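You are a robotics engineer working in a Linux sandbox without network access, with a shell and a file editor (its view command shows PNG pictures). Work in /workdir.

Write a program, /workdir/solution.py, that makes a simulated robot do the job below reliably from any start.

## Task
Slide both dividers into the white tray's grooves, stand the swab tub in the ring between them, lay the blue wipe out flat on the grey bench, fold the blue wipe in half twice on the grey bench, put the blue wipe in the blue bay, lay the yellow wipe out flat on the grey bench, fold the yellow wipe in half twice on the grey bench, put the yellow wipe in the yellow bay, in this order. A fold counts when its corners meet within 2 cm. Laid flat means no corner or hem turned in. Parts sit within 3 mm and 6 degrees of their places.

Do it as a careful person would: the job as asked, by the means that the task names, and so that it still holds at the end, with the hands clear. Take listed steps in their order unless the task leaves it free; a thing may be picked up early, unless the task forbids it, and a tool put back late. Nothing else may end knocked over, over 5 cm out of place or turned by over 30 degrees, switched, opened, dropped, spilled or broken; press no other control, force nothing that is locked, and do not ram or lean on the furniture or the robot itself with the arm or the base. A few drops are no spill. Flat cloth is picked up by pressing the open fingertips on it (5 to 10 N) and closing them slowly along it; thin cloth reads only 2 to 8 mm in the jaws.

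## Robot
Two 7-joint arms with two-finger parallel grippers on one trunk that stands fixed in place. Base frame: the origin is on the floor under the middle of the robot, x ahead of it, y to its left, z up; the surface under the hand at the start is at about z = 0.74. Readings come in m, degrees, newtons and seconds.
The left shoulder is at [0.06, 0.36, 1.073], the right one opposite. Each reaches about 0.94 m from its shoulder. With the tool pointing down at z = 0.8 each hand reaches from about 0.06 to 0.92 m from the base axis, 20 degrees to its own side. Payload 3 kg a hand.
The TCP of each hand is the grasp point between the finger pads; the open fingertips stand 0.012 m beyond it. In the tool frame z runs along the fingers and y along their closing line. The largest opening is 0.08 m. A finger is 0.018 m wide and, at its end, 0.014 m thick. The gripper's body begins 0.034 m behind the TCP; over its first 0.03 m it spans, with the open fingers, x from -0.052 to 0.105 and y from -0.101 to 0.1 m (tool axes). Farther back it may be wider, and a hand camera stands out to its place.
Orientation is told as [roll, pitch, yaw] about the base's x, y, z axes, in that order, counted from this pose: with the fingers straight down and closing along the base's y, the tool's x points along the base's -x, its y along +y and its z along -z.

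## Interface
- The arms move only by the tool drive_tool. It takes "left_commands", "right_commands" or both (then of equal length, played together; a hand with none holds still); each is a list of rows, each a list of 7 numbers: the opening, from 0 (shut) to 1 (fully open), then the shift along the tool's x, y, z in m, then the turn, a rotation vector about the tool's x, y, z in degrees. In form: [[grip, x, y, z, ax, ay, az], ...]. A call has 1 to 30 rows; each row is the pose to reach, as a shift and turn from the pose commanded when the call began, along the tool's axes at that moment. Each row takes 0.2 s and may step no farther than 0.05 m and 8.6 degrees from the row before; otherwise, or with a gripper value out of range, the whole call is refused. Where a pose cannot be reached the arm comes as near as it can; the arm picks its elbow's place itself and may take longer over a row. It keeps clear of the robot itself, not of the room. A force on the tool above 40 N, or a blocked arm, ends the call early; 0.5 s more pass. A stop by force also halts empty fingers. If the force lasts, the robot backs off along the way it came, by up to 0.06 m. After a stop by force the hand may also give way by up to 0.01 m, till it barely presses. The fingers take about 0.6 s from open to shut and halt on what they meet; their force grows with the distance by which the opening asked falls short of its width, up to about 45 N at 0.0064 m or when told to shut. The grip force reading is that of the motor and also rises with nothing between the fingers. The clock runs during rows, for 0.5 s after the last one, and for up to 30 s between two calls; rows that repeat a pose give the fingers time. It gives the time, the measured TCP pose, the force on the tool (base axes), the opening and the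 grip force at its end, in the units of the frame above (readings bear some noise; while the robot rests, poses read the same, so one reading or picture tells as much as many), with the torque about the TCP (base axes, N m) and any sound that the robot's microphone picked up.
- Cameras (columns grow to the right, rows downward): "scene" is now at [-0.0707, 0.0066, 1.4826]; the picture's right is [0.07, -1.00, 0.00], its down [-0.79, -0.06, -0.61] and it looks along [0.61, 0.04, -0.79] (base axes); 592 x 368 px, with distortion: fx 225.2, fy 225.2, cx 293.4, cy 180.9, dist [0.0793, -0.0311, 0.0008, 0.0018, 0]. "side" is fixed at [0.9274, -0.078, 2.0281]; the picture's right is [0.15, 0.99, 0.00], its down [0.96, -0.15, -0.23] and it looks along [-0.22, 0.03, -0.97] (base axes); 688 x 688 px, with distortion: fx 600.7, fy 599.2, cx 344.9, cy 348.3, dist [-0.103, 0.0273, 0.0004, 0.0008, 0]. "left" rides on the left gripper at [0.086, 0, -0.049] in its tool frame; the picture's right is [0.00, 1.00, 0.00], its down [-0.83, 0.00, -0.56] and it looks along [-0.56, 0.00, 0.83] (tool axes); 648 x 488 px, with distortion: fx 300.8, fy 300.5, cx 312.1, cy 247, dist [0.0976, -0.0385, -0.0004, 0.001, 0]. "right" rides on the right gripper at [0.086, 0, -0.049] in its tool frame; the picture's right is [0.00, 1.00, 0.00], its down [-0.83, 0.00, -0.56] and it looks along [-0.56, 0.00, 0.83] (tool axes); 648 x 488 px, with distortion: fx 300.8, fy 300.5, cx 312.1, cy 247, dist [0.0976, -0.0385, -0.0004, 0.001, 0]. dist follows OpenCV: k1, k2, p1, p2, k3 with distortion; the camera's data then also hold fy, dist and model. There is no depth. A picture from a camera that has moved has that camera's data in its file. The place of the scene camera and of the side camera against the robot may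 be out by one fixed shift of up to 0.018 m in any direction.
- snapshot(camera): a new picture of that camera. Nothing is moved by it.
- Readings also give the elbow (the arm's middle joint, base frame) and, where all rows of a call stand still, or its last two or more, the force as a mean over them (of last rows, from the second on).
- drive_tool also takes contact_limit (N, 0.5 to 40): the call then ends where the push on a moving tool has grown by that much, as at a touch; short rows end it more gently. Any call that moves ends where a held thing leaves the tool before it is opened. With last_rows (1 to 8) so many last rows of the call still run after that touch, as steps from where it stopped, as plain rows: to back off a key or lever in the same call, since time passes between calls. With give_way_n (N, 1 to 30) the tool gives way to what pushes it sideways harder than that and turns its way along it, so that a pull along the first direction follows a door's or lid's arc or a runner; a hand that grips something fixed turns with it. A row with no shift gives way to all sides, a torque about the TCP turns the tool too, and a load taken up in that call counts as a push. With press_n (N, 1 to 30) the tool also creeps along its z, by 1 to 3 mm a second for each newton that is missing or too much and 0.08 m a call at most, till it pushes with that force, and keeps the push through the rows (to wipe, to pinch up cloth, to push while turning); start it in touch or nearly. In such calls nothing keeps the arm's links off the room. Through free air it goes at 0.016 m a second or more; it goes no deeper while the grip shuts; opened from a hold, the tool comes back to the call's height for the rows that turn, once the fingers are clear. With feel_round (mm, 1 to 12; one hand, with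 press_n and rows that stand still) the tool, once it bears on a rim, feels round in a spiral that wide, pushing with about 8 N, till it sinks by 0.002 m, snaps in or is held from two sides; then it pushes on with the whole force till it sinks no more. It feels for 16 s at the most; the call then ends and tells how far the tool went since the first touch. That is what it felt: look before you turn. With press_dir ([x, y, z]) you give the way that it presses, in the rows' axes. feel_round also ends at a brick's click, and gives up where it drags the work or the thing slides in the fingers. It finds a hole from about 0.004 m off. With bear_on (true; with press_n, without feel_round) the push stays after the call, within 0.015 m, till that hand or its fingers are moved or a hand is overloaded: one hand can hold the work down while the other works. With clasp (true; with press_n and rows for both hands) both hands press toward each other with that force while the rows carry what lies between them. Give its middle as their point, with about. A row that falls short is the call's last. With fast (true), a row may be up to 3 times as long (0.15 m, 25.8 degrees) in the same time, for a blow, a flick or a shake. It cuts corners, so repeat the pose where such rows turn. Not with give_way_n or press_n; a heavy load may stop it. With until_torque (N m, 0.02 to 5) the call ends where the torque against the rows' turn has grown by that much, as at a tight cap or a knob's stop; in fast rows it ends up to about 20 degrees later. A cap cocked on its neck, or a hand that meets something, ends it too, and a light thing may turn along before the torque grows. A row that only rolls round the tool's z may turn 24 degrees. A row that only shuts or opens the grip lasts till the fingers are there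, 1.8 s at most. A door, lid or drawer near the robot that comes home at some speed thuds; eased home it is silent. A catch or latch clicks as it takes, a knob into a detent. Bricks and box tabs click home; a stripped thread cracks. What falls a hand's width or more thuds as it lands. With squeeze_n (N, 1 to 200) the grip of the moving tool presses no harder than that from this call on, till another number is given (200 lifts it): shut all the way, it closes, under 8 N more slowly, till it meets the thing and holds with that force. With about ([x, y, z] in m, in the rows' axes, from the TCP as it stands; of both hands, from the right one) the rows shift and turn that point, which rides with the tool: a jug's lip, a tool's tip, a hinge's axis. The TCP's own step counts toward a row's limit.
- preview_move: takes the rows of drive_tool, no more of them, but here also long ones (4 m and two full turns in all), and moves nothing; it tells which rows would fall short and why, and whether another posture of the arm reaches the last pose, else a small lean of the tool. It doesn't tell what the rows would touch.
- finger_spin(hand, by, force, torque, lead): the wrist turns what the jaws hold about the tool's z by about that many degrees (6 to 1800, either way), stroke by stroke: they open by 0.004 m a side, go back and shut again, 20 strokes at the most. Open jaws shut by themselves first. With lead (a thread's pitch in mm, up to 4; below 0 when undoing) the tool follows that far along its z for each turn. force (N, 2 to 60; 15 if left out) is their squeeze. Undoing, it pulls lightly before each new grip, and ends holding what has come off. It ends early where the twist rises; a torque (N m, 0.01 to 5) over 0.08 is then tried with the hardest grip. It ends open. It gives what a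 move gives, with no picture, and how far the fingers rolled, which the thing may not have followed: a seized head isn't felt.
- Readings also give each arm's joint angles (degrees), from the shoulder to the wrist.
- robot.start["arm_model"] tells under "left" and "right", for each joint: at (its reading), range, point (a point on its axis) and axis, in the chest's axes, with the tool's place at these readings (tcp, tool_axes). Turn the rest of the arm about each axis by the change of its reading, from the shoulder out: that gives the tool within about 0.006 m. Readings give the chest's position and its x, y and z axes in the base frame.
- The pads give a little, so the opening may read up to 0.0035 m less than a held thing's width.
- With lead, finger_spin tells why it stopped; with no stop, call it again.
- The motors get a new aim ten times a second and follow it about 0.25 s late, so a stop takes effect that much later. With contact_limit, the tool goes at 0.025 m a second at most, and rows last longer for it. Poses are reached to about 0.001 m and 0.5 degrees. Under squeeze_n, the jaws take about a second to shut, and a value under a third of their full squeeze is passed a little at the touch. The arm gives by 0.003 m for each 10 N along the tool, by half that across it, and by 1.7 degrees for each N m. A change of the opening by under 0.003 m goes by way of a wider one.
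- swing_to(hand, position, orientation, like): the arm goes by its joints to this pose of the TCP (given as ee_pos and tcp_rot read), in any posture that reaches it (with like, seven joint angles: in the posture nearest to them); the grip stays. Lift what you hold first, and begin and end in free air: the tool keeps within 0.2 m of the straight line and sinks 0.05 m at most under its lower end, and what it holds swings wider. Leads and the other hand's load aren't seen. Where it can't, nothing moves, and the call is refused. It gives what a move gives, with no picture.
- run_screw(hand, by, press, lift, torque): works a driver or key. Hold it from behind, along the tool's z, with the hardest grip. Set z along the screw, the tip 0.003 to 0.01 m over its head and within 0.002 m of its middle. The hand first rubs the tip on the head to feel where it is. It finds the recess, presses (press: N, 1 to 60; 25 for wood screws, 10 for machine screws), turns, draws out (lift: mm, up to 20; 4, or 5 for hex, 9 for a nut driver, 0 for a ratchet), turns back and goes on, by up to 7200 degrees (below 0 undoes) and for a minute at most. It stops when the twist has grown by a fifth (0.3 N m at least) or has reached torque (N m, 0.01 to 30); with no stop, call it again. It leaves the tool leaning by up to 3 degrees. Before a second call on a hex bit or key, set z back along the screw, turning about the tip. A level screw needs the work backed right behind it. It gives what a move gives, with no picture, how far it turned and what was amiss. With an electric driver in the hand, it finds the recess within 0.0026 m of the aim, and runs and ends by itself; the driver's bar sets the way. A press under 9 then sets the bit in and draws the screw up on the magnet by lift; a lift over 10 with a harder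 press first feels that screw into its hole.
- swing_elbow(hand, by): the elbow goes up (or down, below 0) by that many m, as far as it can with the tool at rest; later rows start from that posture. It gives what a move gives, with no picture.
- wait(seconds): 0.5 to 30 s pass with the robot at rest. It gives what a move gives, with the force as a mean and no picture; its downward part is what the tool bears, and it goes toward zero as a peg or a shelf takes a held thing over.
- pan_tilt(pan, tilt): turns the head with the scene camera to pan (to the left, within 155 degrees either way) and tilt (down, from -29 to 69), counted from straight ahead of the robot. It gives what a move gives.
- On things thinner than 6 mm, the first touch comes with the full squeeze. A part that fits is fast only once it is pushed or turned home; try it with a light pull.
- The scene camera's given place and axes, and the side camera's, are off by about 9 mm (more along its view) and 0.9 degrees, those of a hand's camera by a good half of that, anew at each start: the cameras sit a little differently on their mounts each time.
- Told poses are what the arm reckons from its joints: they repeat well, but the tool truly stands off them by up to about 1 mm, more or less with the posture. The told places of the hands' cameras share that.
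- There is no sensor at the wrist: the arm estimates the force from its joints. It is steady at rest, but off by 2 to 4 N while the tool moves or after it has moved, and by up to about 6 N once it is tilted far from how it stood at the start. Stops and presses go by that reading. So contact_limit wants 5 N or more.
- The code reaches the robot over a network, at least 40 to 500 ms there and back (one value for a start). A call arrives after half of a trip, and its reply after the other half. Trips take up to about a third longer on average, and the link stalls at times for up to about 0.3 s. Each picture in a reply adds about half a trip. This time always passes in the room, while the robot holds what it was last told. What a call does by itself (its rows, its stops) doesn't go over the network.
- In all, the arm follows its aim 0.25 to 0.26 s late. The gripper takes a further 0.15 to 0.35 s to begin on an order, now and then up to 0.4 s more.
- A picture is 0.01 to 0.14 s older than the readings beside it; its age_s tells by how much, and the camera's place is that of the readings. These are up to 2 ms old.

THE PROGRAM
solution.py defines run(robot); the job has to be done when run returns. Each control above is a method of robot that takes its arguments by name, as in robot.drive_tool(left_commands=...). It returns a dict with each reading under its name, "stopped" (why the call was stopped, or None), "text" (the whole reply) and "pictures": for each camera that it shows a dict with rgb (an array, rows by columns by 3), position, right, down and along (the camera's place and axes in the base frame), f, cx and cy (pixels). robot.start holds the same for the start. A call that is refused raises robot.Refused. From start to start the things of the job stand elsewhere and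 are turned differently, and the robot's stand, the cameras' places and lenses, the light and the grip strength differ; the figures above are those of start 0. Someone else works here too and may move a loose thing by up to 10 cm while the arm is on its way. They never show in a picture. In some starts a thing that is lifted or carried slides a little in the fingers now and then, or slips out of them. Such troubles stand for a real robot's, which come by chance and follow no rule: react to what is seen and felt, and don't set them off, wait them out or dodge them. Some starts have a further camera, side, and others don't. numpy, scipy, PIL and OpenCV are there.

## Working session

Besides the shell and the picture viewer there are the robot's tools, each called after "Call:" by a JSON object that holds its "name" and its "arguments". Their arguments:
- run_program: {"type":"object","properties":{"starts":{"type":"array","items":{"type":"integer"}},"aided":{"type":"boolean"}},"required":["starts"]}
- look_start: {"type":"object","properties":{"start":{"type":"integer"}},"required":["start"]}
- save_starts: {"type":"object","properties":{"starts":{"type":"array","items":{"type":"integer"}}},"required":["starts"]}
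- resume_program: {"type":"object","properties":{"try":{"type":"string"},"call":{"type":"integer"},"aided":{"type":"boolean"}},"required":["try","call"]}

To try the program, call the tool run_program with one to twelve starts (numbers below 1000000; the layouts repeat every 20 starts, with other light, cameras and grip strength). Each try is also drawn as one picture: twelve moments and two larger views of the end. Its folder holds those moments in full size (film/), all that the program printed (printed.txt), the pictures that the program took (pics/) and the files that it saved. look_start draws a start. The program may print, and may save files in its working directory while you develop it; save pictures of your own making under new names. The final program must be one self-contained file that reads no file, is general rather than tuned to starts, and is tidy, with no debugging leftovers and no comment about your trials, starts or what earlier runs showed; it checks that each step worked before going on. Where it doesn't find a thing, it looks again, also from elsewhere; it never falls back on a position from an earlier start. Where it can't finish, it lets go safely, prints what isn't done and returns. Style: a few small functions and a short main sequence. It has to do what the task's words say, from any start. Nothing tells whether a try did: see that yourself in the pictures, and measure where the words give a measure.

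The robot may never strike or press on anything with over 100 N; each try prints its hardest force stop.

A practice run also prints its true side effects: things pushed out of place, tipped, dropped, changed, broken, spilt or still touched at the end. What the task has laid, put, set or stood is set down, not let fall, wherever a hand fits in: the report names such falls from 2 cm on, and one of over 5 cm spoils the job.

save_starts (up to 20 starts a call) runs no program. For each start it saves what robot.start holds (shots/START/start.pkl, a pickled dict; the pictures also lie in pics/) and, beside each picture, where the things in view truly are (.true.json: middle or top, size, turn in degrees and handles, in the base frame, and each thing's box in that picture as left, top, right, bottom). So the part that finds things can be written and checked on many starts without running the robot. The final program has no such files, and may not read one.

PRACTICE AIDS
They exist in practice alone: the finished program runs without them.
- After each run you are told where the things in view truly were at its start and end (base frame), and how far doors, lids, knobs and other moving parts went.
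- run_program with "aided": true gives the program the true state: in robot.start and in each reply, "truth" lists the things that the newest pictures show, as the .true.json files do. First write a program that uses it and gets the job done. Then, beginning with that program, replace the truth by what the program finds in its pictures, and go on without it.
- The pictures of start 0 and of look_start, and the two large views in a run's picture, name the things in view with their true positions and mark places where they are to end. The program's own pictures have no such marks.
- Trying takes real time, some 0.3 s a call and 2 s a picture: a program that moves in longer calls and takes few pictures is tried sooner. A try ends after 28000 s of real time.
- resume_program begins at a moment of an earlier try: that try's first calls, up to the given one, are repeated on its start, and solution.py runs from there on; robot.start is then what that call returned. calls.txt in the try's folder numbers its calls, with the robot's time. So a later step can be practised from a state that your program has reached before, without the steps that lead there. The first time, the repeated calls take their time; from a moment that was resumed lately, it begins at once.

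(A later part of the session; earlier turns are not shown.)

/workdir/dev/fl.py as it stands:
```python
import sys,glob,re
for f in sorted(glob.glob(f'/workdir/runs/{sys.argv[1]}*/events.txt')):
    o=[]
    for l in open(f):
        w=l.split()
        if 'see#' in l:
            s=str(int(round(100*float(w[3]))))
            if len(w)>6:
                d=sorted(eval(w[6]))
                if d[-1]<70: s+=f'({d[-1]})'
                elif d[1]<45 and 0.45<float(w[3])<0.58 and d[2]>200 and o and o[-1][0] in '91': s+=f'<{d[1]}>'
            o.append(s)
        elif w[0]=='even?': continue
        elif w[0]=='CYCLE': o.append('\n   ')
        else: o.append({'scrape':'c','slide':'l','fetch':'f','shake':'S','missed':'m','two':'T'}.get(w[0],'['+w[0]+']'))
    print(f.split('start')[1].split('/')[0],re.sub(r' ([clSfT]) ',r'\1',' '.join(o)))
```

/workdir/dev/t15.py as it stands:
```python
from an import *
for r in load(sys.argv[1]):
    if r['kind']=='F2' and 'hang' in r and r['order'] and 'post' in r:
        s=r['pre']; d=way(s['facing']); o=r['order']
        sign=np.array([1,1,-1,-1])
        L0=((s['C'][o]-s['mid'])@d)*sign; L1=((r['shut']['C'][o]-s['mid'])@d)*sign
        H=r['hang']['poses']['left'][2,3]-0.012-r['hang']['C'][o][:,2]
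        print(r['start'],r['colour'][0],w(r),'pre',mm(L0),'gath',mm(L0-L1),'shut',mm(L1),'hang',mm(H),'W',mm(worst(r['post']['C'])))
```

```bash
cd /workdir/dev; python3 fl.py 052; python3 an.py 052 F1 F2 hop; python3 t15.py 052
```

```text
175 
    34f41c75c87c99 50<5>l50 26(19) 26(14) 26(14) 
    47f47f47f47f80c86c99 50<7>l50 25(14) 26(13)
176 
    33f62c92c98l98c99 51<7>l51 30 30 
    38f79c93c99 51<5>l51 26(13) 26(9)
177 
    33f43c47T56c76c99 51<5>l50 30 30 
    36f88c98 50<9>l51 27(21) 26(18)
178 
    31f41c47T79c97 50<15>l50 28(49) 29(58) 29(58) 
    42f81c86c99 50<10>l50 26(21) 25(11)
181 
    33f66c96c98l98c99 51<8>l51 32 28 28 
    38f79c91c99 51<6>l51 26(8) 26(9)
182 
    37f55c58T80c100l97c100 50<4>l50 28(34) 26(32) 26(32) 
    46f81c95c100 51<6>l51 31
183 
    32f67c96c99l98 51<9>l51 30(63) 30(63) 
    43f85c85c85c85c90c100 51<6>l51 31 30
184 
    35f52c65c83c96c100 m 99 99 99 
    42f80c87c100 51<6>l51 26(13) 25(20)
186 
    36f38c76c99 50<8>l50 26(17) 26(16) 26(16) 
    39f79c95c99 51<4>l51 m 50 27(16) 27(14)
188 
    35f64c99 m 99 99 99 
    41f81c86c100 51<12>l51 26(20) 26(17)
192 
    35f56c71c84c99 51<11>l51 30(65) 28(51) 29(51) 
    39f79c94c100 51<4>l51 26(14) 25(10)
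193 
    33f65c94c98l96c99 51<8>l50 m 48 48 48 
    41f80c93c99 51<25> 51
== F1
175.0 end=iron w2.2,2.2 pre [[4,-1],[-5,-1]] -> [[2,-4],[1,-4]] W5 top11
175.1 end=iron w2.2,2.2 pre [[7,-1],[-1,-1]] -> [[0,-4],[1,-2]] W7 top11
176.0 end=iron w2.1,2.1 pre [[4,-8],[-1,-8]] -> [[0,5],[1,7]] W7 top7
176.1 end=iron w2.1,2.1 pre [[6,-4],[-1,-3]] -> [[-3,-1],[0,1]] W5 top8
177.0 end=iron w2.2,2.2 pre [[0,6],[7,6]] -> [[1,-4],[3,-3]] W5 top8
177.1 end=iron w2.3,2.3 pre [[2,5],[6,12]] -> [[1,-7],[1,-5]] W9 top10
178.0 end=iron w2.1,2.1 pre [[6,8],[10,10]] -> [[-1,-8],[-11,-9]] W15 top12
178.1 end=iron w2.1,2.1 pre [[1,2],[7,4]] -> [[1,-3],[-1,-2]] W10 top11
181.0 end=iron w2.5,2.5 pre [[1,-8],[2,-7]] -> [[4,4],[0,7]] W8 top9
181.1 end=iron w2.5,2.2 pre [[8,-1],[1,0]] -> [[-2,-5],[0,-1]] W6 top9
182.0 end=iron w2.3,2.3 pre [[2,-4],[0,-6]] -> [[2,2],[1,4]] W4 top17
182.1 end=iron w2.3,2.3 pre [[4,-1],[1,1]] -> [[-1,-2],[1,-1]] W6 top9
183.0 end=iron w2.3,2.3 pre [[5,9],[-5,1]] -> [[0,-9],[-1,-5]] W9 top10
183.1 end=iron w2.3,2.3 pre [[6,-2],[-3,-1]] -> [[-3,-4],[1,-1]] W6 top12
184.0 end=iron w2.2,0.0 pre [[12,-1],[1,-3]] -> [[-239,-11],[-242,-4]] W242 top11
184.1 end=iron w2.2,2.2 pre [[8,-1],[2,-1]] -> [[-2,-5],[-1,-2]] W6 top9
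186.0 end=iron w1.9,1.9 pre [[5,-3],[-1,2]] -> [[7,-2],[1,-4]] W8 top15
186.1 end=iron w2.5,2.2 pre [[7,-3],[1,-1]] -> [[-3,-1],[2,1]] W4 top8
188.0 end=iron w2.2,0.0 pre [[5,3],[2,6]] -> [[-246,-6],[-245,-6]] W246 top9
188.1 end=iron w2.2,2.3 pre [[3,-1],[6,4]] -> [[1,-2],[-1,-3]] W12 top13
192.0 end=iron w2.3,2.3 pre [[0,3],[3,8]] -> [[3,-8],[-5,-9]] W11 top12
192.1 end=iron w2.2,2.3 pre [[3,2],[3,3]] -> [[-2,-3],[1,1]] W4 top9
193.0 end=iron w2.2,2.2 pre [[-1,-8],[2,-3]] -> [[3,5],[1,6]] W8 top9
193.1 end=iron w2.2,2.2 pre [[3,1],[5,5]] -> [[-1,-15],[-23,-10]] W25 top23
== F2
177.0 end=iron op=37 w2.2,3.2 pre [[-1,-7],[-7,-5]] hang[0,17,17] -> d[-1,33,30] e[8,-56,-41] z[0,2,0] W72 top26 [144,133,121,159]
183.0 end=iron op=37 w2.3,3.0 pre [[1,-2],[-12,0]] hang[1,17,17] -> d[3,36,39] e[0,-52,-45] z[1,2,0] W63 top31 [140,129,123,161]
188.1 end=iron op=37 w2.9,3.2 pre [[-3,-6],[-7,-7]] hang[3,10,11] -> d[10,16,11] e[-5,-9,-3] z[16,3,1] W20 top19 [125,124,122,128]
175.1 end=iron op=43 w2.9,2.9 pre [[0,-5],[-6,-4]] hang[7,10,10] -> d[7,6,7] e[-6,-11,-2] z[11,3,0] W14 top21 [128,116,123,122]
176.0 end=iron op=43 w2.3,2.7 pre [[-4,1],[8,1]] hang[-3,18,18] -> d[0,40,34] e[1,-69,-62] z[2,0,0] W81 top27 [170,178,120,113]
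178.0 end=iron op=43 w6.9,2.7 pre [[10,8],[-7,-1]] hang[16,18,18] -> d[32,31,29] e[-32,-38,-21] z[3,1,0] W49 top18 [153,122,119,134]
178.1 end=iron op=43 w2.4,3.0 pre [[0,-5],[-5,-5]] hang[0,-1,6] -> d[13,9,6] e[-6,-5,-1] z[15,3,0] W21 top18 [126,125,120,125]
183.1 end=iron op=43 w1.9,3.0 pre [[0,-5],[-4,-3]] hang[5,19,19] -> d[2,36,37] e[1,-62,-59] z[2,2,0] W72 top30 [148,144,118,146]
186.0 end=iron op=43 w3.7,2.8 pre [[2,5],[-4,1]] hang[2,4,6] -> d[14,11,10] e[-6,-2,0] z[7,3,2] W17 top16 [123,124,124,127]
192.1 end=iron op=43 w4.3,2.9 pre [[-1,-4],[-2,-1]] hang[2,2,5] -> d[9,6,4] e[-9,-11,-1] z[5,3,0] W14 top15 [131,121,120,126]
175.0 end=iron op=60 w3.6,3.2 pre [[0,-4],[-7,-4]] hang[0,3,15] -> d[14,14,17] e[-12,-12,-7] z[6,3,1] W19 top16 [130,124,120,127]
176.1 end=iron op=60 w4.4,5.0 pre [[-1,-4],[-2,-1]] hang[-2,-2,3] -> d[11,11,7] e[-1,-4,-1] z[7,2,1] W13 top17 [125,125,123,126]
184.1 end=tilt op=37 w2.5,2.9 pre [[1,-6],[-4,-5]] hang[5,8,11] -> d[-1,6,6] e[3,-7,-4] z[8,4,0] W13 top21 [128,125,121,128]
193.0 end=tilt op=37 w2.6,0.0 pre [[-4,1],[7,-1]] -> -
181.0 end=tilt op=43 w2.5,3.2 pre [[-2,5],[9,3]] hang[4,25,-6] -> d[10,50,5] e[-10,-76,-64] z[3,0,10] W91 top35 [160,166,118,131]
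182.1 end=tilt op=43 w2.0,3.4 pre [[-1,-4],[-2,-2]] hang[1,20,20] -> d[3,45,47] e[1,-76,-68] z[5,3,0] W88 top29 [177,184,115,117]
186.1 end=tilt op=43 w1.5,2.5 pre [[-1,-6],[2,-2]] -> -
192.0 end=tilt op=43 w2.3,2.8 pre [[5,-1],[-12,-8]] hang[5,20,20] -> d[6,37,38] e[-3,-53,-52] z[4,2,0] W65 top35 [139,134,119,151]
177.1 end=tilt op=60 w3.2,3.2 pre [[2,-2],[-9,-3]] hang[-3,7,14] -> d[-1,9,14] e[2,-12,-9] z[10,4,0] W21 top27 [130,123,123,136]
181.1 end=tilt op=60 w4.3,3.6 pre [[2,-5],[-2,-2]] hang[2,-1,3] -> d[2,-4,4] e[0,-2,-1] z[7,3,1] W8 top18 [125,123,124,122]
182.0 end=tilt op=60 w4.5,3.4 pre [[0,4],[7,2]] hang[-2,16,-2] -> d[-3,23,0] e[-1,-23,-3] z[4,1,2] W34 top18 [129,124,123,147]
186.1 end=tilt op=60 w3.4,3.1 pre [[0,-5],[0,-1]] hang[1,13,3] -> d[0,11,2] e[3,-8,1] z[6,3,2] W16 top19 [126,124,124,133]
== hop
181.1 tilt=0 pull=0 w7.2 d[1,-4,2] e[-1,2,-4] z[7,3,1] W8 -> d[-1,-3,1] e[0,0,-7] z[9,4,5] W9 top17 [122,122,127,121]
184.1 tilt=0 pull=0 w6.0 d[1,-1,1] e[3,-9,-7] z[8,4,0] W13 -> d[7,8,8] e[-10,-17,-18] z[10,4,0] W20 top25 [123,125,124,115]
186.1 tilt=0 pull=0 w6.2 d[2,2,2] e[2,-13,-1] z[6,3,2] W16 -> d[1,3,0] e[10,-4,0] z[4,4,2] W14 top17 [129,125,126,126]
188.1 tilt=0 pull=0 w5.2 d[4,5,6] e[-11,-18,-10] z[16,3,1] W20 -> d[-1,0,3] e[-4,-13,-8] z[12,11,1] W17 top18 [124,126,123,125]
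192.0 tilt=0 pull=0 w4.3 d[3,-6,-5] e[-6,-64,-64] z[4,2,0] W65 -> d[-2,-8,-7] e[4,-47,-45] z[3,3,0] W51 top36 [136,124,121,152]
192.1 tilt=0 pull=0 w6.1 d[0,-4,2] e[-13,-12,-4] z[5,3,0] W14 -> d[-1,-1,3] e[0,-6,-4] z[8,2,0] W10 top13 [125,122,122,122]
175.0 tilt=25 pull=0 w5.4 d[2,2,8] e[-18,-18,-17] z[6,3,1] W19 -> d[-7,-4,1] e[-7,-12,-10] z[10,7,7] W14 top12 [129,121,121,125]
175.1 tilt=25 pull=0 w6.5 d[1,-2,4] e[-9,-12,-6] z[11,3,0] W14 -> d[-3,-1,4] e[-3,-10,-9] z[11,8,4] W13 top17 [125,121,124,125]
176.1 tilt=25 pull=0 w5.9 d[7,4,4] e[-9,-11,-6] z[7,2,1] W13 -> d[-1,1,1] e[0,-4,-4] z[9,5,3] W9 top14 [125,123,124,122]
177.1 tilt=25 pull=0 w5.3 d[1,-2,4] e[2,-15,-16] z[10,4,0] W21 -> d[-1,0,1] e[3,-13,-14] z[8,6,3] W18 top19 [125,121,125,131]
178.0 tilt=25 pull=0 w3.9 d[0,-5,6] e[-45,-49,-35] z[3,1,0] W49 -> d[27,20,24] e[-51,-44,-30] z[4,1,4] W58 top21 [135,120,135,137]
178.1 tilt=25 pull=0 w4.8 d[4,2,3] e[-14,-10,-5] z[15,3,0] W21 -> d[-1,-1,0] e[-1,-2,-4] z[11,6,5] W11 top20 [123,124,123,120]
181.0 tilt=25 pull=0 w4.0 d[-1,-23,-44] e[-14,-88,-46] z[3,0,10] W91 -> d[1,-23,-43] e[-18,-81,-40] z[1,-6,3] W84 top30 [141,147,131,130]
182.0 tilt=25 pull=0 w6.8 d[-3,3,-2] e[1,-32,-2] z[4,1,2] W34 -> d[-4,1,0] e[4,-27,-3] z[3,1,4] W32 top16 [125,119,126,130]
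183.1 tilt=25 pull=0 w4.2 d[2,-16,-14] e[-1,-70,-68] z[2,2,0] W72 -> d[4,-11,-6] e[-20,-75,-61] z[0,4,1] W76 top38 [137,133,123,153]
186.0 tilt=25 pull=0 w5.0 d[5,6,7] e[-14,-10,-7] z[7,3,2] W17 -> d[-4,0,1] e[-7,-6,-7] z[14,8,6] W16 top16 [122,123,125,125]
175 b 3.6,3.2 pre [122,119,126,122] gath [30,29,19,26] shut [93,90,107,96] hang [97,100,112,97] W 19
175 y 2.9,2.9 pre [124,120,125,123] gath [21,20,20,19] shut [102,100,105,104] hang [108,111,111,101] W 14
176 b 2.3,2.7 pre [122,127,119,126] gath [21,21,15,19] shut [100,105,104,107] hang [105,126,126,108] W 81
176 y 4.4,5.0 pre [122,121,122,123] gath [29,28,26,26] shut [93,92,96,97] hang [95,95,100,97] W 13
177 b 2.2,3.2 pre [123,119,126,124] gath [18,17,8,14] shut [105,102,118,110] hang [109,126,126,109] W 72
177 y 3.2,3.2 pre [124,117,126,122] gath [30,27,23,26] shut [95,90,103,96] hang [93,103,110,96] W 21
178 b 6.9,2.7 pre [127,119,126,117] gath [19,17,14,16] shut [109,102,112,101] hang [111,113,113,95] W 49
178 y 2.4,3.0 pre [123,120,124,122] gath [18,18,19,19] shut [105,101,106,104] hang [105,104,111,105] W 21
181 b 2.5,3.2 pre [123,127,118,125] gath [18,15,15,19] shut [105,112,103,106] hang [105,126,95,101] W 91
181 y 4.3,3.6 pre [125,121,124,123] gath [28,27,28,28] shut [96,94,96,95] hang [96,93,97,94] W 8
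182 b 4.5,3.4 pre [124,127,120,124] gath [28,25,25,28] shut [96,102,95,96] hang [94,112,94,96] W 34
182 y 2.0,3.4 pre [123,121,123,124] gath [20,19,19,20] shut [103,102,104,104] hang [107,126,126,106] W 88
183 b 2.3,3.0 pre [124,116,128,123] gath [18,17,10,14] shut [107,99,118,109] hang [110,126,126,109] W 63
183 y 1.9,3.0 pre [123,120,124,123] gath [22,21,0,11] shut [101,100,124,113] hang [112,126,126,107] W 72
184 y 2.5,2.9 pre [124,120,124,123] gath [16,16,14,15] shut [108,104,110,109] hang [108,111,114,103] W 13
186 b 3.7,2.8 pre [124,121,125,122] gath [15,15,13,13] shut [108,106,112,109] hang [110,112,114,108] W 17
186 y 3.4,3.1 pre [122,122,122,122] gath [29,27,26,26] shut [92,95,96,96] hang [94,106,96,93] W 16
188 y 2.9,3.2 pre [120,118,125,123] gath [17,16,13,14] shut [103,102,112,109] hang [104,111,112,101] W 20
192 b 2.3,2.8 pre [125,118,129,120] gath [18,18,12,12] shut [107,100,117,108] hang [111,126,126,106] W 65
192 y 4.3,2.9 pre [124,121,123,125] gath [16,16,14,16] shut [108,105,109,109] hang [111,111,114,109] W 14
```

```bash
cd /workdir; cat src/e_fold.py; cat src/f_main.py; cat mk.sh mkfinal.sh; wc -l src/*
```

```text
# ---------------------------------------------------------------- folding and stowing a wipe

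CORNER = 135        # heading of the loose corners of a wipe that has been folded twice
DEPTH = 0.026       # how far behind those corners the hand holds it
FIRST_FOLD = dict(inset=0.022, opening=0.03, lean=0, least=0.00175)
SECOND_FOLD = dict(inset=0.017, opening=0.066, lean=9, least=0.00175)


def crease(shape, inset):
    """Middle, half length and facing of the line across the wipe on which the hands take it."""
    (right, left), _ = midlines(shape.quad())
    return (left + right) / 2, max(gap(left, right) / 2 - inset, NEAREST), heading(left - right) - 90


def sight(rig, colour, shape, opening, lean):
    """Brings both hands over the wipe and sees it anew from both sides; gives nothing if it has been moved."""
    middle, _, facing = crease(shape, 0)
    approach(rig, abreast(middle, 0.083, facing, lean=lean), opening, 0.125)
    seen = Shape([rig.look(hand) for hand in HANDS], colour, middle, rig.tray, reach=0.17)
    return seen if gap(seen.quad()[:, None], shape.quad()).min(1).max() < 0.015 else None


def fold(rig, colour, shape, inset, opening, lean, least):
    """Lifts the wipe by its middle line, so that it hangs in half, and draws it back up over the bench's edge."""
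    n = 1 + (opening > 0.05); par = begin(f"F{n}", end="iron"); rec("far", shape)  # DEV
    if n == 2: par["op"] = opening = pick(0.037, 0.043, 0.06); inset = 0.004; par["end"] = pick("tilt", "iron")  # DEV
    shape = sight(rig, colour, shape, opening, lean)
    if shape is None:
        return False
    middle, half, facing = crease(shape, inset)
    pair_up(rec("pre", shape, mid=middle, facing=facing + 180), middle, facing + 180, n)  # DEV
    lifted = take_up(rig, abreast(middle, half, facing, lean=lean), opening, least)
    if lifted:
        poses, back = abreast(WORK + [0.08 - 0.65 * half, 0, 0], half, 0, lean=lean), way(180)
        over = poses["left"][0, 3] - EDGE + 0.02
        trail(rig, poses, back, (0.05, 0.125, 0))
        rec("hang")  # DEV
        trail(rig, poses, back, (0.07, 0.135, 25), (0.13, 0.135, 50), (over, 0.13, 50), (over, 0.083, 50), step=0.025)
        trail(rig, poses, back, (over - 0.055, 0.07, 50), (0.13, 0.052, 48), (0.06, 0.045, 44), (0.04, 0.034, 37), (0.02, 0.018, 25))
        if par["end"] == "iron":  # DEV
            trail(rig, poses, back, (0.01, 0.006, 0)); let_go(rig, poses, 0.035)  # DEV
            trail(rig, poses, back, (0.01, 0.003, 0), (-0.03, 0.003, 0), (-0.03, 0.023, 0), (-0.01, 0.06, 0), step=0.01)  # DEV
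            return True  # DEV
        let_go(rig, poses, 0.035)
        trail(rig, poses, back, (-0.015, 0.018, 25), (-0.02, 0.04, 0), (0, 0.06, 0), step=0.01)
    carry(rig, abreast(WORK, 0.1, 0, 0.06, lean))
    return lifted


def turn_lengthwise(rig, colour, shape):
    """Turns the halved wipe till its loose edges are to the left; gives its shape, if it is still even."""
    for _ in range(4):
        if not is_even(shape, 1, 0.01):
            break
        across, _ = sorted(midlines(shape.quad()), key=lambda line: gap(*line))
        facing = wrap(heading(across[1] - across[0]) - 120, 180) + 30
        if -8 < facing < 15 and gap(shape.middle, WORK) < 0.04:
            return shape
        slide(rig, across.mean(0), 4 - facing)
        shape = survey(rig, colour)
    return None


def fold_twice(rig, colour, shape):
    """Folds the flat wipe, and stops at a fold that has gone wrong; gives its shape."""
    fold(rig, colour, shape, **FIRST_FOLD)
    shape = survey(rig, colour)
    rec("post", shape)  # DEV
    for _ in range(3):
        shape = turn_lengthwise(rig, colour, shape)
        if shape is None:
            break
        if fold(rig, colour, shape, **SECOND_FOLD):
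            shape = survey(rig, colour, WORK, "right", 0.28); rec("post", shape, back=way(180)); return shape  # DEV
            return survey(rig, colour, WORK, "right", 0.28)
        shape = survey(rig, colour)
    return survey(rig, colour)


def take_corner(rig, shape):
    """Shuts the right hand round the four loose corners, which gathers them, and lifts the wipe if it has them all."""
    quad = shape.quad()
    quad = np.roll(quad, -(quad @ way(CORNER)).argmax(), 0)
    out = unit(unit(quad[0] - quad[1]) + unit(quad[0] - quad[3]))
    behind = (shape.rim @ out).max() + 0.003 - shape.rim @ out
    rec("pre", shape, back=out, over=quad[0] @ out - (shape.rim @ out).max())  # DEV
    for depth in (DEPTH, DEPTH + 0.012):
        poses = {"right": tool(shape.rim[np.abs(behind - depth) < 0.01].mean(0), heading(out))}
        approach(rig, poses, OPEN)
        pinch(rig, poses, 0.5, 0.003, 0.0039)
        rec("shut", widths=np.array([rig.width("right")]), back=out); RECS[-1]["depth"] = depth  # DEV
        if rig.width("right") > 0.0025:
            trail(rig, poses, -out, (0.012, 0.04, 0), (0.06, 0.16, 0))
            return rig.width("right") > 0.001
        let_go(rig, poses, OPEN)
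        lift_off(rig, poses)
    return False


def set_down(rig, corner):
    """Lays the folded wipe down with its loose corners at a frame whose x points out over them, and pats them flat."""
    poses, back, floor = {"right": corner @ tool([-DEPTH, 0, 0])}, -corner[:3, 0], corner[2, 3] - BENCH
    par = RECS[-1]["par"]; par.update(tilt=pick(0, 25), pull=0); tilt, pull = -par["tilt"], par["pull"]  # DEV
    trail(rig, poses, back, (0.045, 0.15, 0), (0.04, 0.085, 0), (0.02, 0.045, tilt / 2), (0, floor + 0.028, tilt), (0, floor + 0.02, tilt))
    let_go(rig, poses, 0.035)
    rig.opening["right"] = 0.052
    trail(rig, poses, back, (0, floor + 0.025, tilt), *[(0, 0.045, tilt / 2)] * 3, (0, 0.08, 0), (0.055, 0.08, 0))
    rec("off", back=-back)  # DEV
    rig.grip(poses, 0.0)
    if pull:  # DEV
        trail(rig, poses, back, (0.05, floor + 0.012, 0), (0.05, floor + 0.002, 0))
        trail(rig, poses, back, (0.05, floor + 0.001, 0), (0.05 + pull, floor + 0.001, 0), step=0.005)
        rec("pulled", back=-back)  # DEV
    trail(rig, poses, back, *((behind + pull, floor + height, 0) for behind in (0.05, 0.038, 0.026, 0.013, 0, -0.012)
                              for height in (0.034, 0.012, 0.002, 0.002, 0.034)), (-0.012, 0.06, 0), step=0.022)


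def neaten(rig, colour, shape):
    """Gathers the corners of the folded wipe and lays it down again till it is even; gives its shape."""
    for _ in range(3):
        begin("hop")  # DEV
        if is_even(shape, 2, 0.35) and take_corner(rig, shape):
            set_down(rig, frame(WORK + [0, 0.035, 0], CORNER))
        shape = survey(rig, colour, WORK + [0.05, -0.02, 0], "right", 0.28)
        rec("post", shape, back=way(CORNER))  # DEV
        if is_even(shape, 2) or not is_even(shape, 2, 0.35):
            break
    return shape


def put_in_bay(rig, colour):
    """Takes the held wipe high over the tray's parts and lays it in its bay; tells whether it lies well there."""
    side, middle = np.sign(BAY[colour]), placed(rig.tray, [0, BAY[colour], 0])
    corner = rig.tray @ frame([0.06, side * 0.169, 0], side * 45)
    carry(rig, raised({"right": rig.pose("right")}, 0.2), raised({"right": rig.tray @ tool([0, 0.15, 0])}, 0.25),
          raised({"right": corner @ tool([-0.07, 0, 0])}, 0.25))
    set_down(rig, corner)
    rig.travel("right", viewpoint(middle, 0.28, 0, 18, 20))
    shape = Shape([rig.look("right")], colour, middle, z=FLOOR + 0.003, reach=0.13)
    rec("post", shape, back=corner[:3, 0])  # DEV
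    return is_even(shape, 2, 0.15)


def take_back(rig, colour):
    """Brings a wipe that lies badly in its bay back to the work place."""
    for yaw in (0, 90, 45):
        poses = {"right": rig.tray @ tool([0, BAY[colour], 0], yaw)}
        rig.opening["right"] = 0.06
        rig.travel("right", raised(poses, 0.06)["right"])
        pinch(rig, poses, 8, -0.005)
        if rig.width("right") > 0.001:
            lift_off(rig, poses, 0.33)
            trail(rig, {"right": tool(WORK, 90)}, way(0), (0.1, 0.3, 0), (0.04, 0.1, 0), (-0.04, 0.006, 0), step=0.025)
            let_go(rig, poses, 0.05)
            lift_off(rig, poses, 0.06)
            mark("back")  # DEV
            return
        lift_off(rig, poses, 0.14)


def stow_wipe(rig, colour):
    """Lays a wipe out, folds it and puts it in its bay; begins anew where a step has gone wrong."""
    found = [middle for middle, _ in spot(rig.look("scene"), colour, BENCH + 0.015, 20) if gap(middle, rig.tray[:3, 3]) > 0.22]
    V["colour"] = colour; V["cycle"] = V.get("cycle", -1) + 1; ev("CYCLE")  # DEV
    for place in found[:1] + [WORK] * 7:
        shape = fold_twice(rig, colour, lay_flat(rig, colour, place))
        if not is_even(shape, 2, 0.35):
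            ev("BAD1")  # DEV
            continue
        shape = neaten(rig, colour, shape)
        if not is_even(shape, 2):
            ev("BAD3")  # DEV
            continue
        follow_tray(rig, list(BAY)[list(BAY).index(colour):])
        begin("bay")  # DEV
        if take_corner(rig, survey(rig, colour, shape.middle, "right", 0.28)):
            if put_in_bay(rig, colour):
                rig.move("right", tool([0.56, -0.36, 0.93]))
                return
            take_back(rig, colour)
    raise Failed(f"the {colour} wipe would not stay folded corner on corner")


# ---------------------------------------------------------------- the job

def stand_clear(rig):
    """Sets down whatever the hands still hold, opens them and lifts them clear."""
    laden = [hand for hand in HANDS if rig.opening[hand] == 0 and rig.width(hand) > 0.001]
    if laden:
        rig.follow(raised({hand: rig.pose(hand) for hand in laden}, 0.006), contact_limit=7)
        rig.grip(laden, 0.055)
    for hand in HANDS:
        if rig.place(hand)[2] < TOUCH + 0.14:
            rig.follow(raised({hand: rig.pose(hand)}, 0.14))


def run(robot):
    rig = Rig(robot)
    steps = [("find the tray", find_tray),
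             ("slide both dividers into their grooves", insert_dividers),
             ("stand the swab tub in its ring", stand_tub),
             ("calibrate the left hand's camera", ready_left),
             ("lay out, fold and stow the blue wipe", lambda rig: stow_wipe(rig, "blue")),
             ("lay out, fold and stow the yellow wipe", lambda rig: stow_wipe(rig, "yellow"))]
    try:
        while steps:
            steps[0][1](rig)
            steps.pop(0)
    except (Failed, robot.Refused) as problem:
        print(f"Stopped: {problem}. Not done: {'; '.join(name for name, _ in steps)}.")
    stand_clear(rig)
#!/bin/bash
cd /workdir; cat src/[a-y]_*.py dev/harness.py $(for f in "$@"; do echo dev/$f; done) > solution.py; python3 -m py_compile solution.py; date
#!/bin/bash
cd /workdir; cat src/[a-y]_*.py | grep -v "# DEV" > solution.py; python3 -m py_compile solution.py; python3 -m pyflakes solution.py 2>/dev/null; wc -l solution.py; date
  311 src/a_core.py
  280 src/b_parts.py
  102 src/c_see.py
  243 src/d_cloth.py
  183 src/e_fold.py
   30 src/f_main.py
 1149 total
```

```bash
cd /workdir; cat src/a_core.py
```

```text
"""Stocks a cleaning-kit tray: two dividers, a swab tub and two folded wipes."""
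from itertools import product

import cv2
import numpy as np
from scipy.ndimage import gaussian_filter1d, minimum_filter1d
from scipy.optimize import least_squares
from scipy.spatial import ConvexHull
from scipy.spatial.transform import Rotation

HANDS = ("left", "right")
SIDE = {"left": 1, "right": -1}
SHOULDER = {hand: np.array([0.06, 0.36 * SIDE[hand], 1.073]) for hand in HANDS}
UP = np.array([0.0, 0.0, 1.0])
BENCH = 0.74            # height of the bench top
FINGERTIP = 0.012       # fingertips beyond the TCP
OPEN = 0.08             # largest opening of a hand


class Failed(Exception):
    """A step that could not be done."""


# ---------------------------------------------------------------- geometry

def unit(v):
    return np.asarray(v, float) / (np.linalg.norm(v, axis=-1, keepdims=True) + 1e-12)


def gap(a, b):
    return np.linalg.norm(np.asarray(a)[..., :2] - np.asarray(b)[..., :2], axis=-1)


def heading(v):
    return np.degrees(np.arctan2(v[1], v[0]))


def way(angle):
    return np.array([np.cos(np.radians(angle)), np.sin(np.radians(angle)), 0.0])


def wrap(angle, period=360):
    return (angle + period / 2) % period - period / 2


def at_height(p, z):
    return np.array([p[0], p[1], z], float)


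def frame(position, yaw=0.0, pitch=0.0, roll=0.0):
    pose = np.eye(4)
    pose[:3, :3] = Rotation.from_euler("xyz", [roll, pitch, yaw], degrees=True).as_matrix()
    pose[:3, 3] = position
    return pose


FINGERS_DOWN = np.diag([-1.0, 1.0, -1.0, 1.0])


def tool(position, yaw=0.0, pitch=0.0, roll=0.0):
    """A pose of the TCP; with no angles its fingers point down and close along y."""
    return frame(position, yaw, pitch, roll) @ FINGERS_DOWN


def shifted(pose, by):
    return frame(by) @ pose


def nudged(pose, by):
    """The pose shifted and turned (rotation vector) in its own axes."""
    change = frame(by[:3])
    change[:3, :3] = Rotation.from_rotvec(by[3:]).as_matrix()
    return pose @ change


def placed(pose, points):
    return np.asarray(points, float) @ pose[:3, :3].T + pose[:3, 3]


def box(xs, ys, zs):
    return np.array(list(product(xs, ys, zs)), float)


def disc(radius, z=0.0, count=32):
    turn = np.linspace(0, 2 * np.pi, count, endpoint=False)
    return np.c_[radius * np.cos(turn), radius * np.sin(turn), np.full(count, z)]


# ---------------------------------------------------------------- pictures

CONTRAST = {"blue": (-1, 0, 1), "yellow": (0.5, 0.5, -1), "red": (1, -1, 0), "green": (-0.5, 1, -0.5)}


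class View:
    """A picture with its camera; fix is the error of the camera's told pose."""

    def __init__(self, picture, fix):
        self.lens = np.array([[picture["f"], 0, picture["cx"]],
                              [0, picture.get("fy", picture["f"]), picture["cy"]], [0, 0, 1.0]])
        self.dist = np.asarray(picture.get("dist", np.zeros(5)), float)
        self.told = frame(picture["position"])
        axes = np.array([picture["right"], picture["down"], picture["along"]], float).T
        self.told[:3, :3] = Rotation.from_matrix(axes).as_matrix()
        self.pose = nudged(self.told, fix)
        rgb = np.asarray(picture["rgb"], np.float32) + 8
        ratios = (rgb / rgb[..., 1:2])[::4, ::4].reshape(-1, 3)
        greys = ratios[np.ptp(ratios, axis=1) < 0.25]
        self.rgb = rgb / np.median(greys if len(greys) else ratios, axis=0)

    def rays(self, pixels):
        flat = cv2.undistortPointsIter(np.asarray(pixels, float).reshape(-1, 1, 2), self.lens,
                                       self.dist, None, None, (3, 30, 1e-6))[:, 0]
        return np.c_[flat, np.ones(len(flat))]

    def on_plane(self, pixels, z):
        eye, ways = self.pose[:3, 3], self.rays(pixels) @ self.pose[:3, :3].T
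        return eye + ways * ((z - eye[2]) / np.minimum(ways[:, 2:], -0.05))

    def pixels(self, points):
        seen = placed(np.linalg.inv(self.pose), points)
        x, y = np.moveaxis(seen[..., :2] / np.maximum(seen[..., 2:], 1e-3), -1, 0)
        k1, k2, p1, p2, k3 = self.dist
        r = np.minimum(x * x + y * y, 2.5)
        bend = 1 + r * (k1 + r * (k2 + r * k3))
        bent = np.stack([x * bend + 2 * p1 * x * y + p2 * (r + 2 * x * x),
                         y * bend + 2 * p2 * x * y + p1 * (r + 2 * y * y)], -1)
        return bent * np.diag(self.lens)[:2] + self.lens[:2, 2]

    def mask(self, colour):
        light = np.log(cv2.GaussianBlur(self.rgb, (0, 0), 0.8))
        red, blue = light[..., 0] - light[..., 1], light[..., 2] - light[..., 1]
        return {"blue": (blue - red > 0.18) & (blue > 0.02) & (red < -0.04),
                "yellow": (blue < -0.2) & (red > -0.04) & (red < -blue),
                "red": red - np.abs(blue) > 0.22,
                "green": (red < -0.22) & (blue < -0.1)}[colour]

    def cover(self, colour):
        """How much of each pixel the colour fills, from 0 to 1."""
        tint = cv2.GaussianBlur(self.rgb @ np.float32(CONTRAST[colour]) / self.rgb.sum(2), (0, 0), 0.8)
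        mask = self.mask(colour)
        full = np.median(tint[mask]) if mask.any() else 1.0
        return np.float32(np.clip(tint / full, 0, 1) * cv2.dilate(np.uint8(mask), np.ones((3, 3))))

    def blobs(self, colour, least=12):
        """The connected patches of a colour as masks, the largest first."""
        _, labels, stats, _ = cv2.connectedComponentsWithStats(self.mask(colour).astype(np.uint8))
        order = 1 + np.argsort(-stats[1:, cv2.CC_STAT_AREA])
        return [labels == k for k in order[:12] if stats[k, cv2.CC_STAT_AREA] >= least]

    def middle(self, blob, z):
        return self.on_plane(np.argwhere(blob).mean(0)[::-1], z)[0]

    def area(self, blob, z):
        return cv2.contourArea(np.float32(self.on_plane(outline(blob), z)[:, :2]))

    def edge(self, blob, colour):
        """Rays through the outline of a patch, to a fraction of a pixel."""
        rim = outline(blob)
        along = unit(np.roll(rim, -3, 0) - np.roll(rim, 3, 0))
        outward = np.c_[-along[:, 1], along[:, 0]]
        probes = (rim[:, None] + np.linspace(-3, 3, 25)[:, None] * outward[:, None]).astype(np.float32)
        profile = cv2.remap(self.rgb @ np.float32(CONTRAST[colour]), probes, None, cv2.INTER_LINEAR)
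        profile -= profile[:, -3:].mean(1, keepdims=True)
        step = np.maximum(profile[:, :3].mean(1), 1e-3)
        offset = np.clip(profile / step[:, None], 0, 1).sum(1) / 4 - 3.125
        keep = (rim > 4).all(1) & (rim < np.array(blob.shape[::-1]) - 5).all(1) & (step > np.median(step) / 2)
        return self.rays(rim + offset[:, None] * outward)[keep][::2]


def outline(mask):
    contours = cv2.findContours(mask.astype(np.uint8), cv2.RETR_EXTERNAL, cv2.CHAIN_APPROX_NONE)[0]
    return max(contours, key=cv2.contourArea)[:, 0].astype(float)


def misfit(camera, rays, solids):
    """By how many pixels each ray passes outside the silhouette of convex solids."""
    gaps = []
    for solid in solids:
        seen = placed(np.linalg.inv(camera), solid)
        sides = ConvexHull(seen[:, :2] / np.maximum(seen[:, 2:], 0.01), qhull_options="QJ").equations
        gaps.append((rays @ sides.T).max(1))
    return 300 * np.min(gaps, axis=0)


def solve(residuals, spread):
    """Robust fit of parameters expected within spread of zero; gives them and the share that fits."""
    spread = np.asarray(spread, float)
    x = np.ones(len(spread))
    for scale in (8.0, 2.0, 0.7):
        x = least_squares(lambda x: np.r_[residuals((x - 1) * spread), x - 1], x, loss="cauchy",
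                          f_scale=scale, diff_step=1e-4, max_nfev=15, ftol=1e-4).x
    return (x - 1) * spread, np.mean(np.abs(residuals((x - 1) * spread)) < 1.5)


# ---------------------------------------------------------------- the robot

class Rig:
    """The robot, moved by poses in the base frame, with what it has learnt of its cameras and of the tray."""

    def __init__(self, robot):
        self.robot = robot
        self.state = robot.start
        self.fix = {camera: np.zeros(6) for camera in HANDS + ("scene",)}
        self.tray = None
        self.opening = {hand: min(self.width(hand), OPEN) for hand in HANDS}

    def pose(self, hand):
        roll, pitch, yaw = self.state[hand + "_tcp_rot"]
        return tool(self.state[hand + "_ee_pos"], yaw, pitch, roll)

    def place(self, hand):
        return self.pose(hand)[:3, 3]

    def width(self, hand):
        return self.state[hand + "_gripper_width"]

    def force(self, hand):
        return np.array(self.state[hand + "_force"])

    def look(self, camera):
        return View(self.robot.snapshot(camera=camera)["pictures"][camera], self.fix[camera])

    def follow(self, *stations, step=0.04, **options):
        """Leads the hands through stations, each a pose for every hand; gives why it stopped early, if it did."""
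        marks = {hand: np.array([coordinates(hand, pose) for pose in [self.pose(hand), *(s[hand] for s in stations)]])
                 for hand in stations[0]}
        legs = np.abs(np.diff(list(marks.values()), axis=1))
        counts = np.maximum(np.linalg.norm(legs[..., :3], axis=2) / step, legs[..., 3:].sum(2) / 8.4)
        ends = np.r_[0, np.cumsum(np.maximum(1, np.ceil(counts.max(0))))]
        rows = {hand: [tool(c[:3], *c[3:]) for c in
                       np.transpose([np.interp(np.arange(ends[-1] + 1), ends, m) for m in marks[hand].T])]
                for hand in marks}
        for first in range(0, int(ends[-1]), 30):
            commands = {hand + "_commands": [row(self.opening[hand], poses[first], pose)
                                             for pose in poses[first + 1:first + 31]]
                        for hand, poses in rows.items()}
            self.state = self.robot.drive_tool(**commands, **options)
            if self.state["stopped"]:
                break
        return self.state["stopped"]

    def move(self, hand, *poses, **options):
        return self.follow(*({hand: pose} for pose in poses), **options)

    def grip(self, hands, opening, rows=1, **options):
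        """Brings the fingers of the hands to an opening, over so many rows."""
        commands = {}
        for hand in hands:
            widths = np.linspace(self.opening[hand], opening, rows + 1)[1:]
            commands[hand + "_commands"] = [row(width, np.eye(4), np.eye(4)) for width in widths]
            self.opening[hand] = opening
        self.state = self.robot.drive_tool(**commands, **options)

    def gather(self, hands, step):
        """Shuts the fingers slowly and without pauses; gives why it stopped early, if it did."""
        rows = max(2, int(max(map(self.width, hands)) / step))
        self.state = self.robot.drive_tool(**{
            hand + "_commands": [row(self.width(hand) * (1 - k / rows), np.eye(4), frame([0.0002 * (k % 2), 0, 0]))
                                 for k in range(1, rows + 1)] for hand in hands})
        self.opening.update(dict.fromkeys(hands, 0.0))
        return self.state["stopped"]

    def travel(self, hand, pose, clear=0.15):
        """Goes to a pose by way of a height that is clear of the things on the bench."""
        ends = [self.pose(hand), pose]
        over = [shifted(end, UP * max(0.0, BENCH + clear - end[2, 3])) for end in ends]
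        stopped = self.move(hand, *over, pose)
        return not stopped and np.linalg.norm(self.place(hand) - pose[:3, 3]) < 0.006


def coordinates(hand, pose):
    """Position, yaw, pitch and roll of a tool pose, the yaw within the wrist's range."""
    roll, pitch, yaw = Rotation.from_matrix((pose @ FINGERS_DOWN)[:3, :3]).as_euler("xyz", degrees=True)
    middle = -55 * SIDE[hand]
    return np.r_[pose[:3, 3], middle + wrap(yaw - middle), pitch, roll]


def row(opening, start, pose):
    change = np.linalg.inv(start) @ pose
    turn = Rotation.from_matrix(change[:3, :3]).as_rotvec(degrees=True)
    return np.r_[np.clip(opening / OPEN, 0, 1), change[:3, 3], turn].tolist()


def viewpoint(target, distance, yaw, pitch, slant=34):
    """The tool pose whose camera sees the target from that far, at a slant to the fingers."""
    return tool(target, yaw, pitch) @ frame([-0.086, 0, 0.049], 0, -slant) @ frame([0, 0, -distance], 0, slant)


def stretch(hand, pose):
    """Distance from the shoulder to the wrist; the arm is straight at 0.72."""
    axis = pose[:3, 2]
    arm = pose[:3, 3] - 0.207 * axis - SHOULDER[hand]
    return np.linalg.norm(arm - 0.088 * unit(arm - (arm @ axis) * axis))


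def reaching(hand, position, yaw, rise=0.1):
    """The most upright tool pose at a position from which the hand can still rise."""
    for lean in range(0, 55, 5):
        pose = tool(position, yaw, -lean)
        if max(stretch(hand, pose), stretch(hand, shifted(pose, rise * UP))) < 0.69 + lean / 2000:
            break
    return pose


def overlook(hand, target, distance):
    """The steepest pose in reach that shows the target in the part of the picture that the fingers leave free."""
    for pitch in np.arange(np.interp(gap(target, SHOULDER[hand]), (0.36, 0.48), (40, 20)), -35, -5):
        pose = viewpoint(target, distance, heading(target - SHOULDER[hand]), pitch, 22)
        if stretch(hand, pose) < 0.68:
            break
    return pose
```

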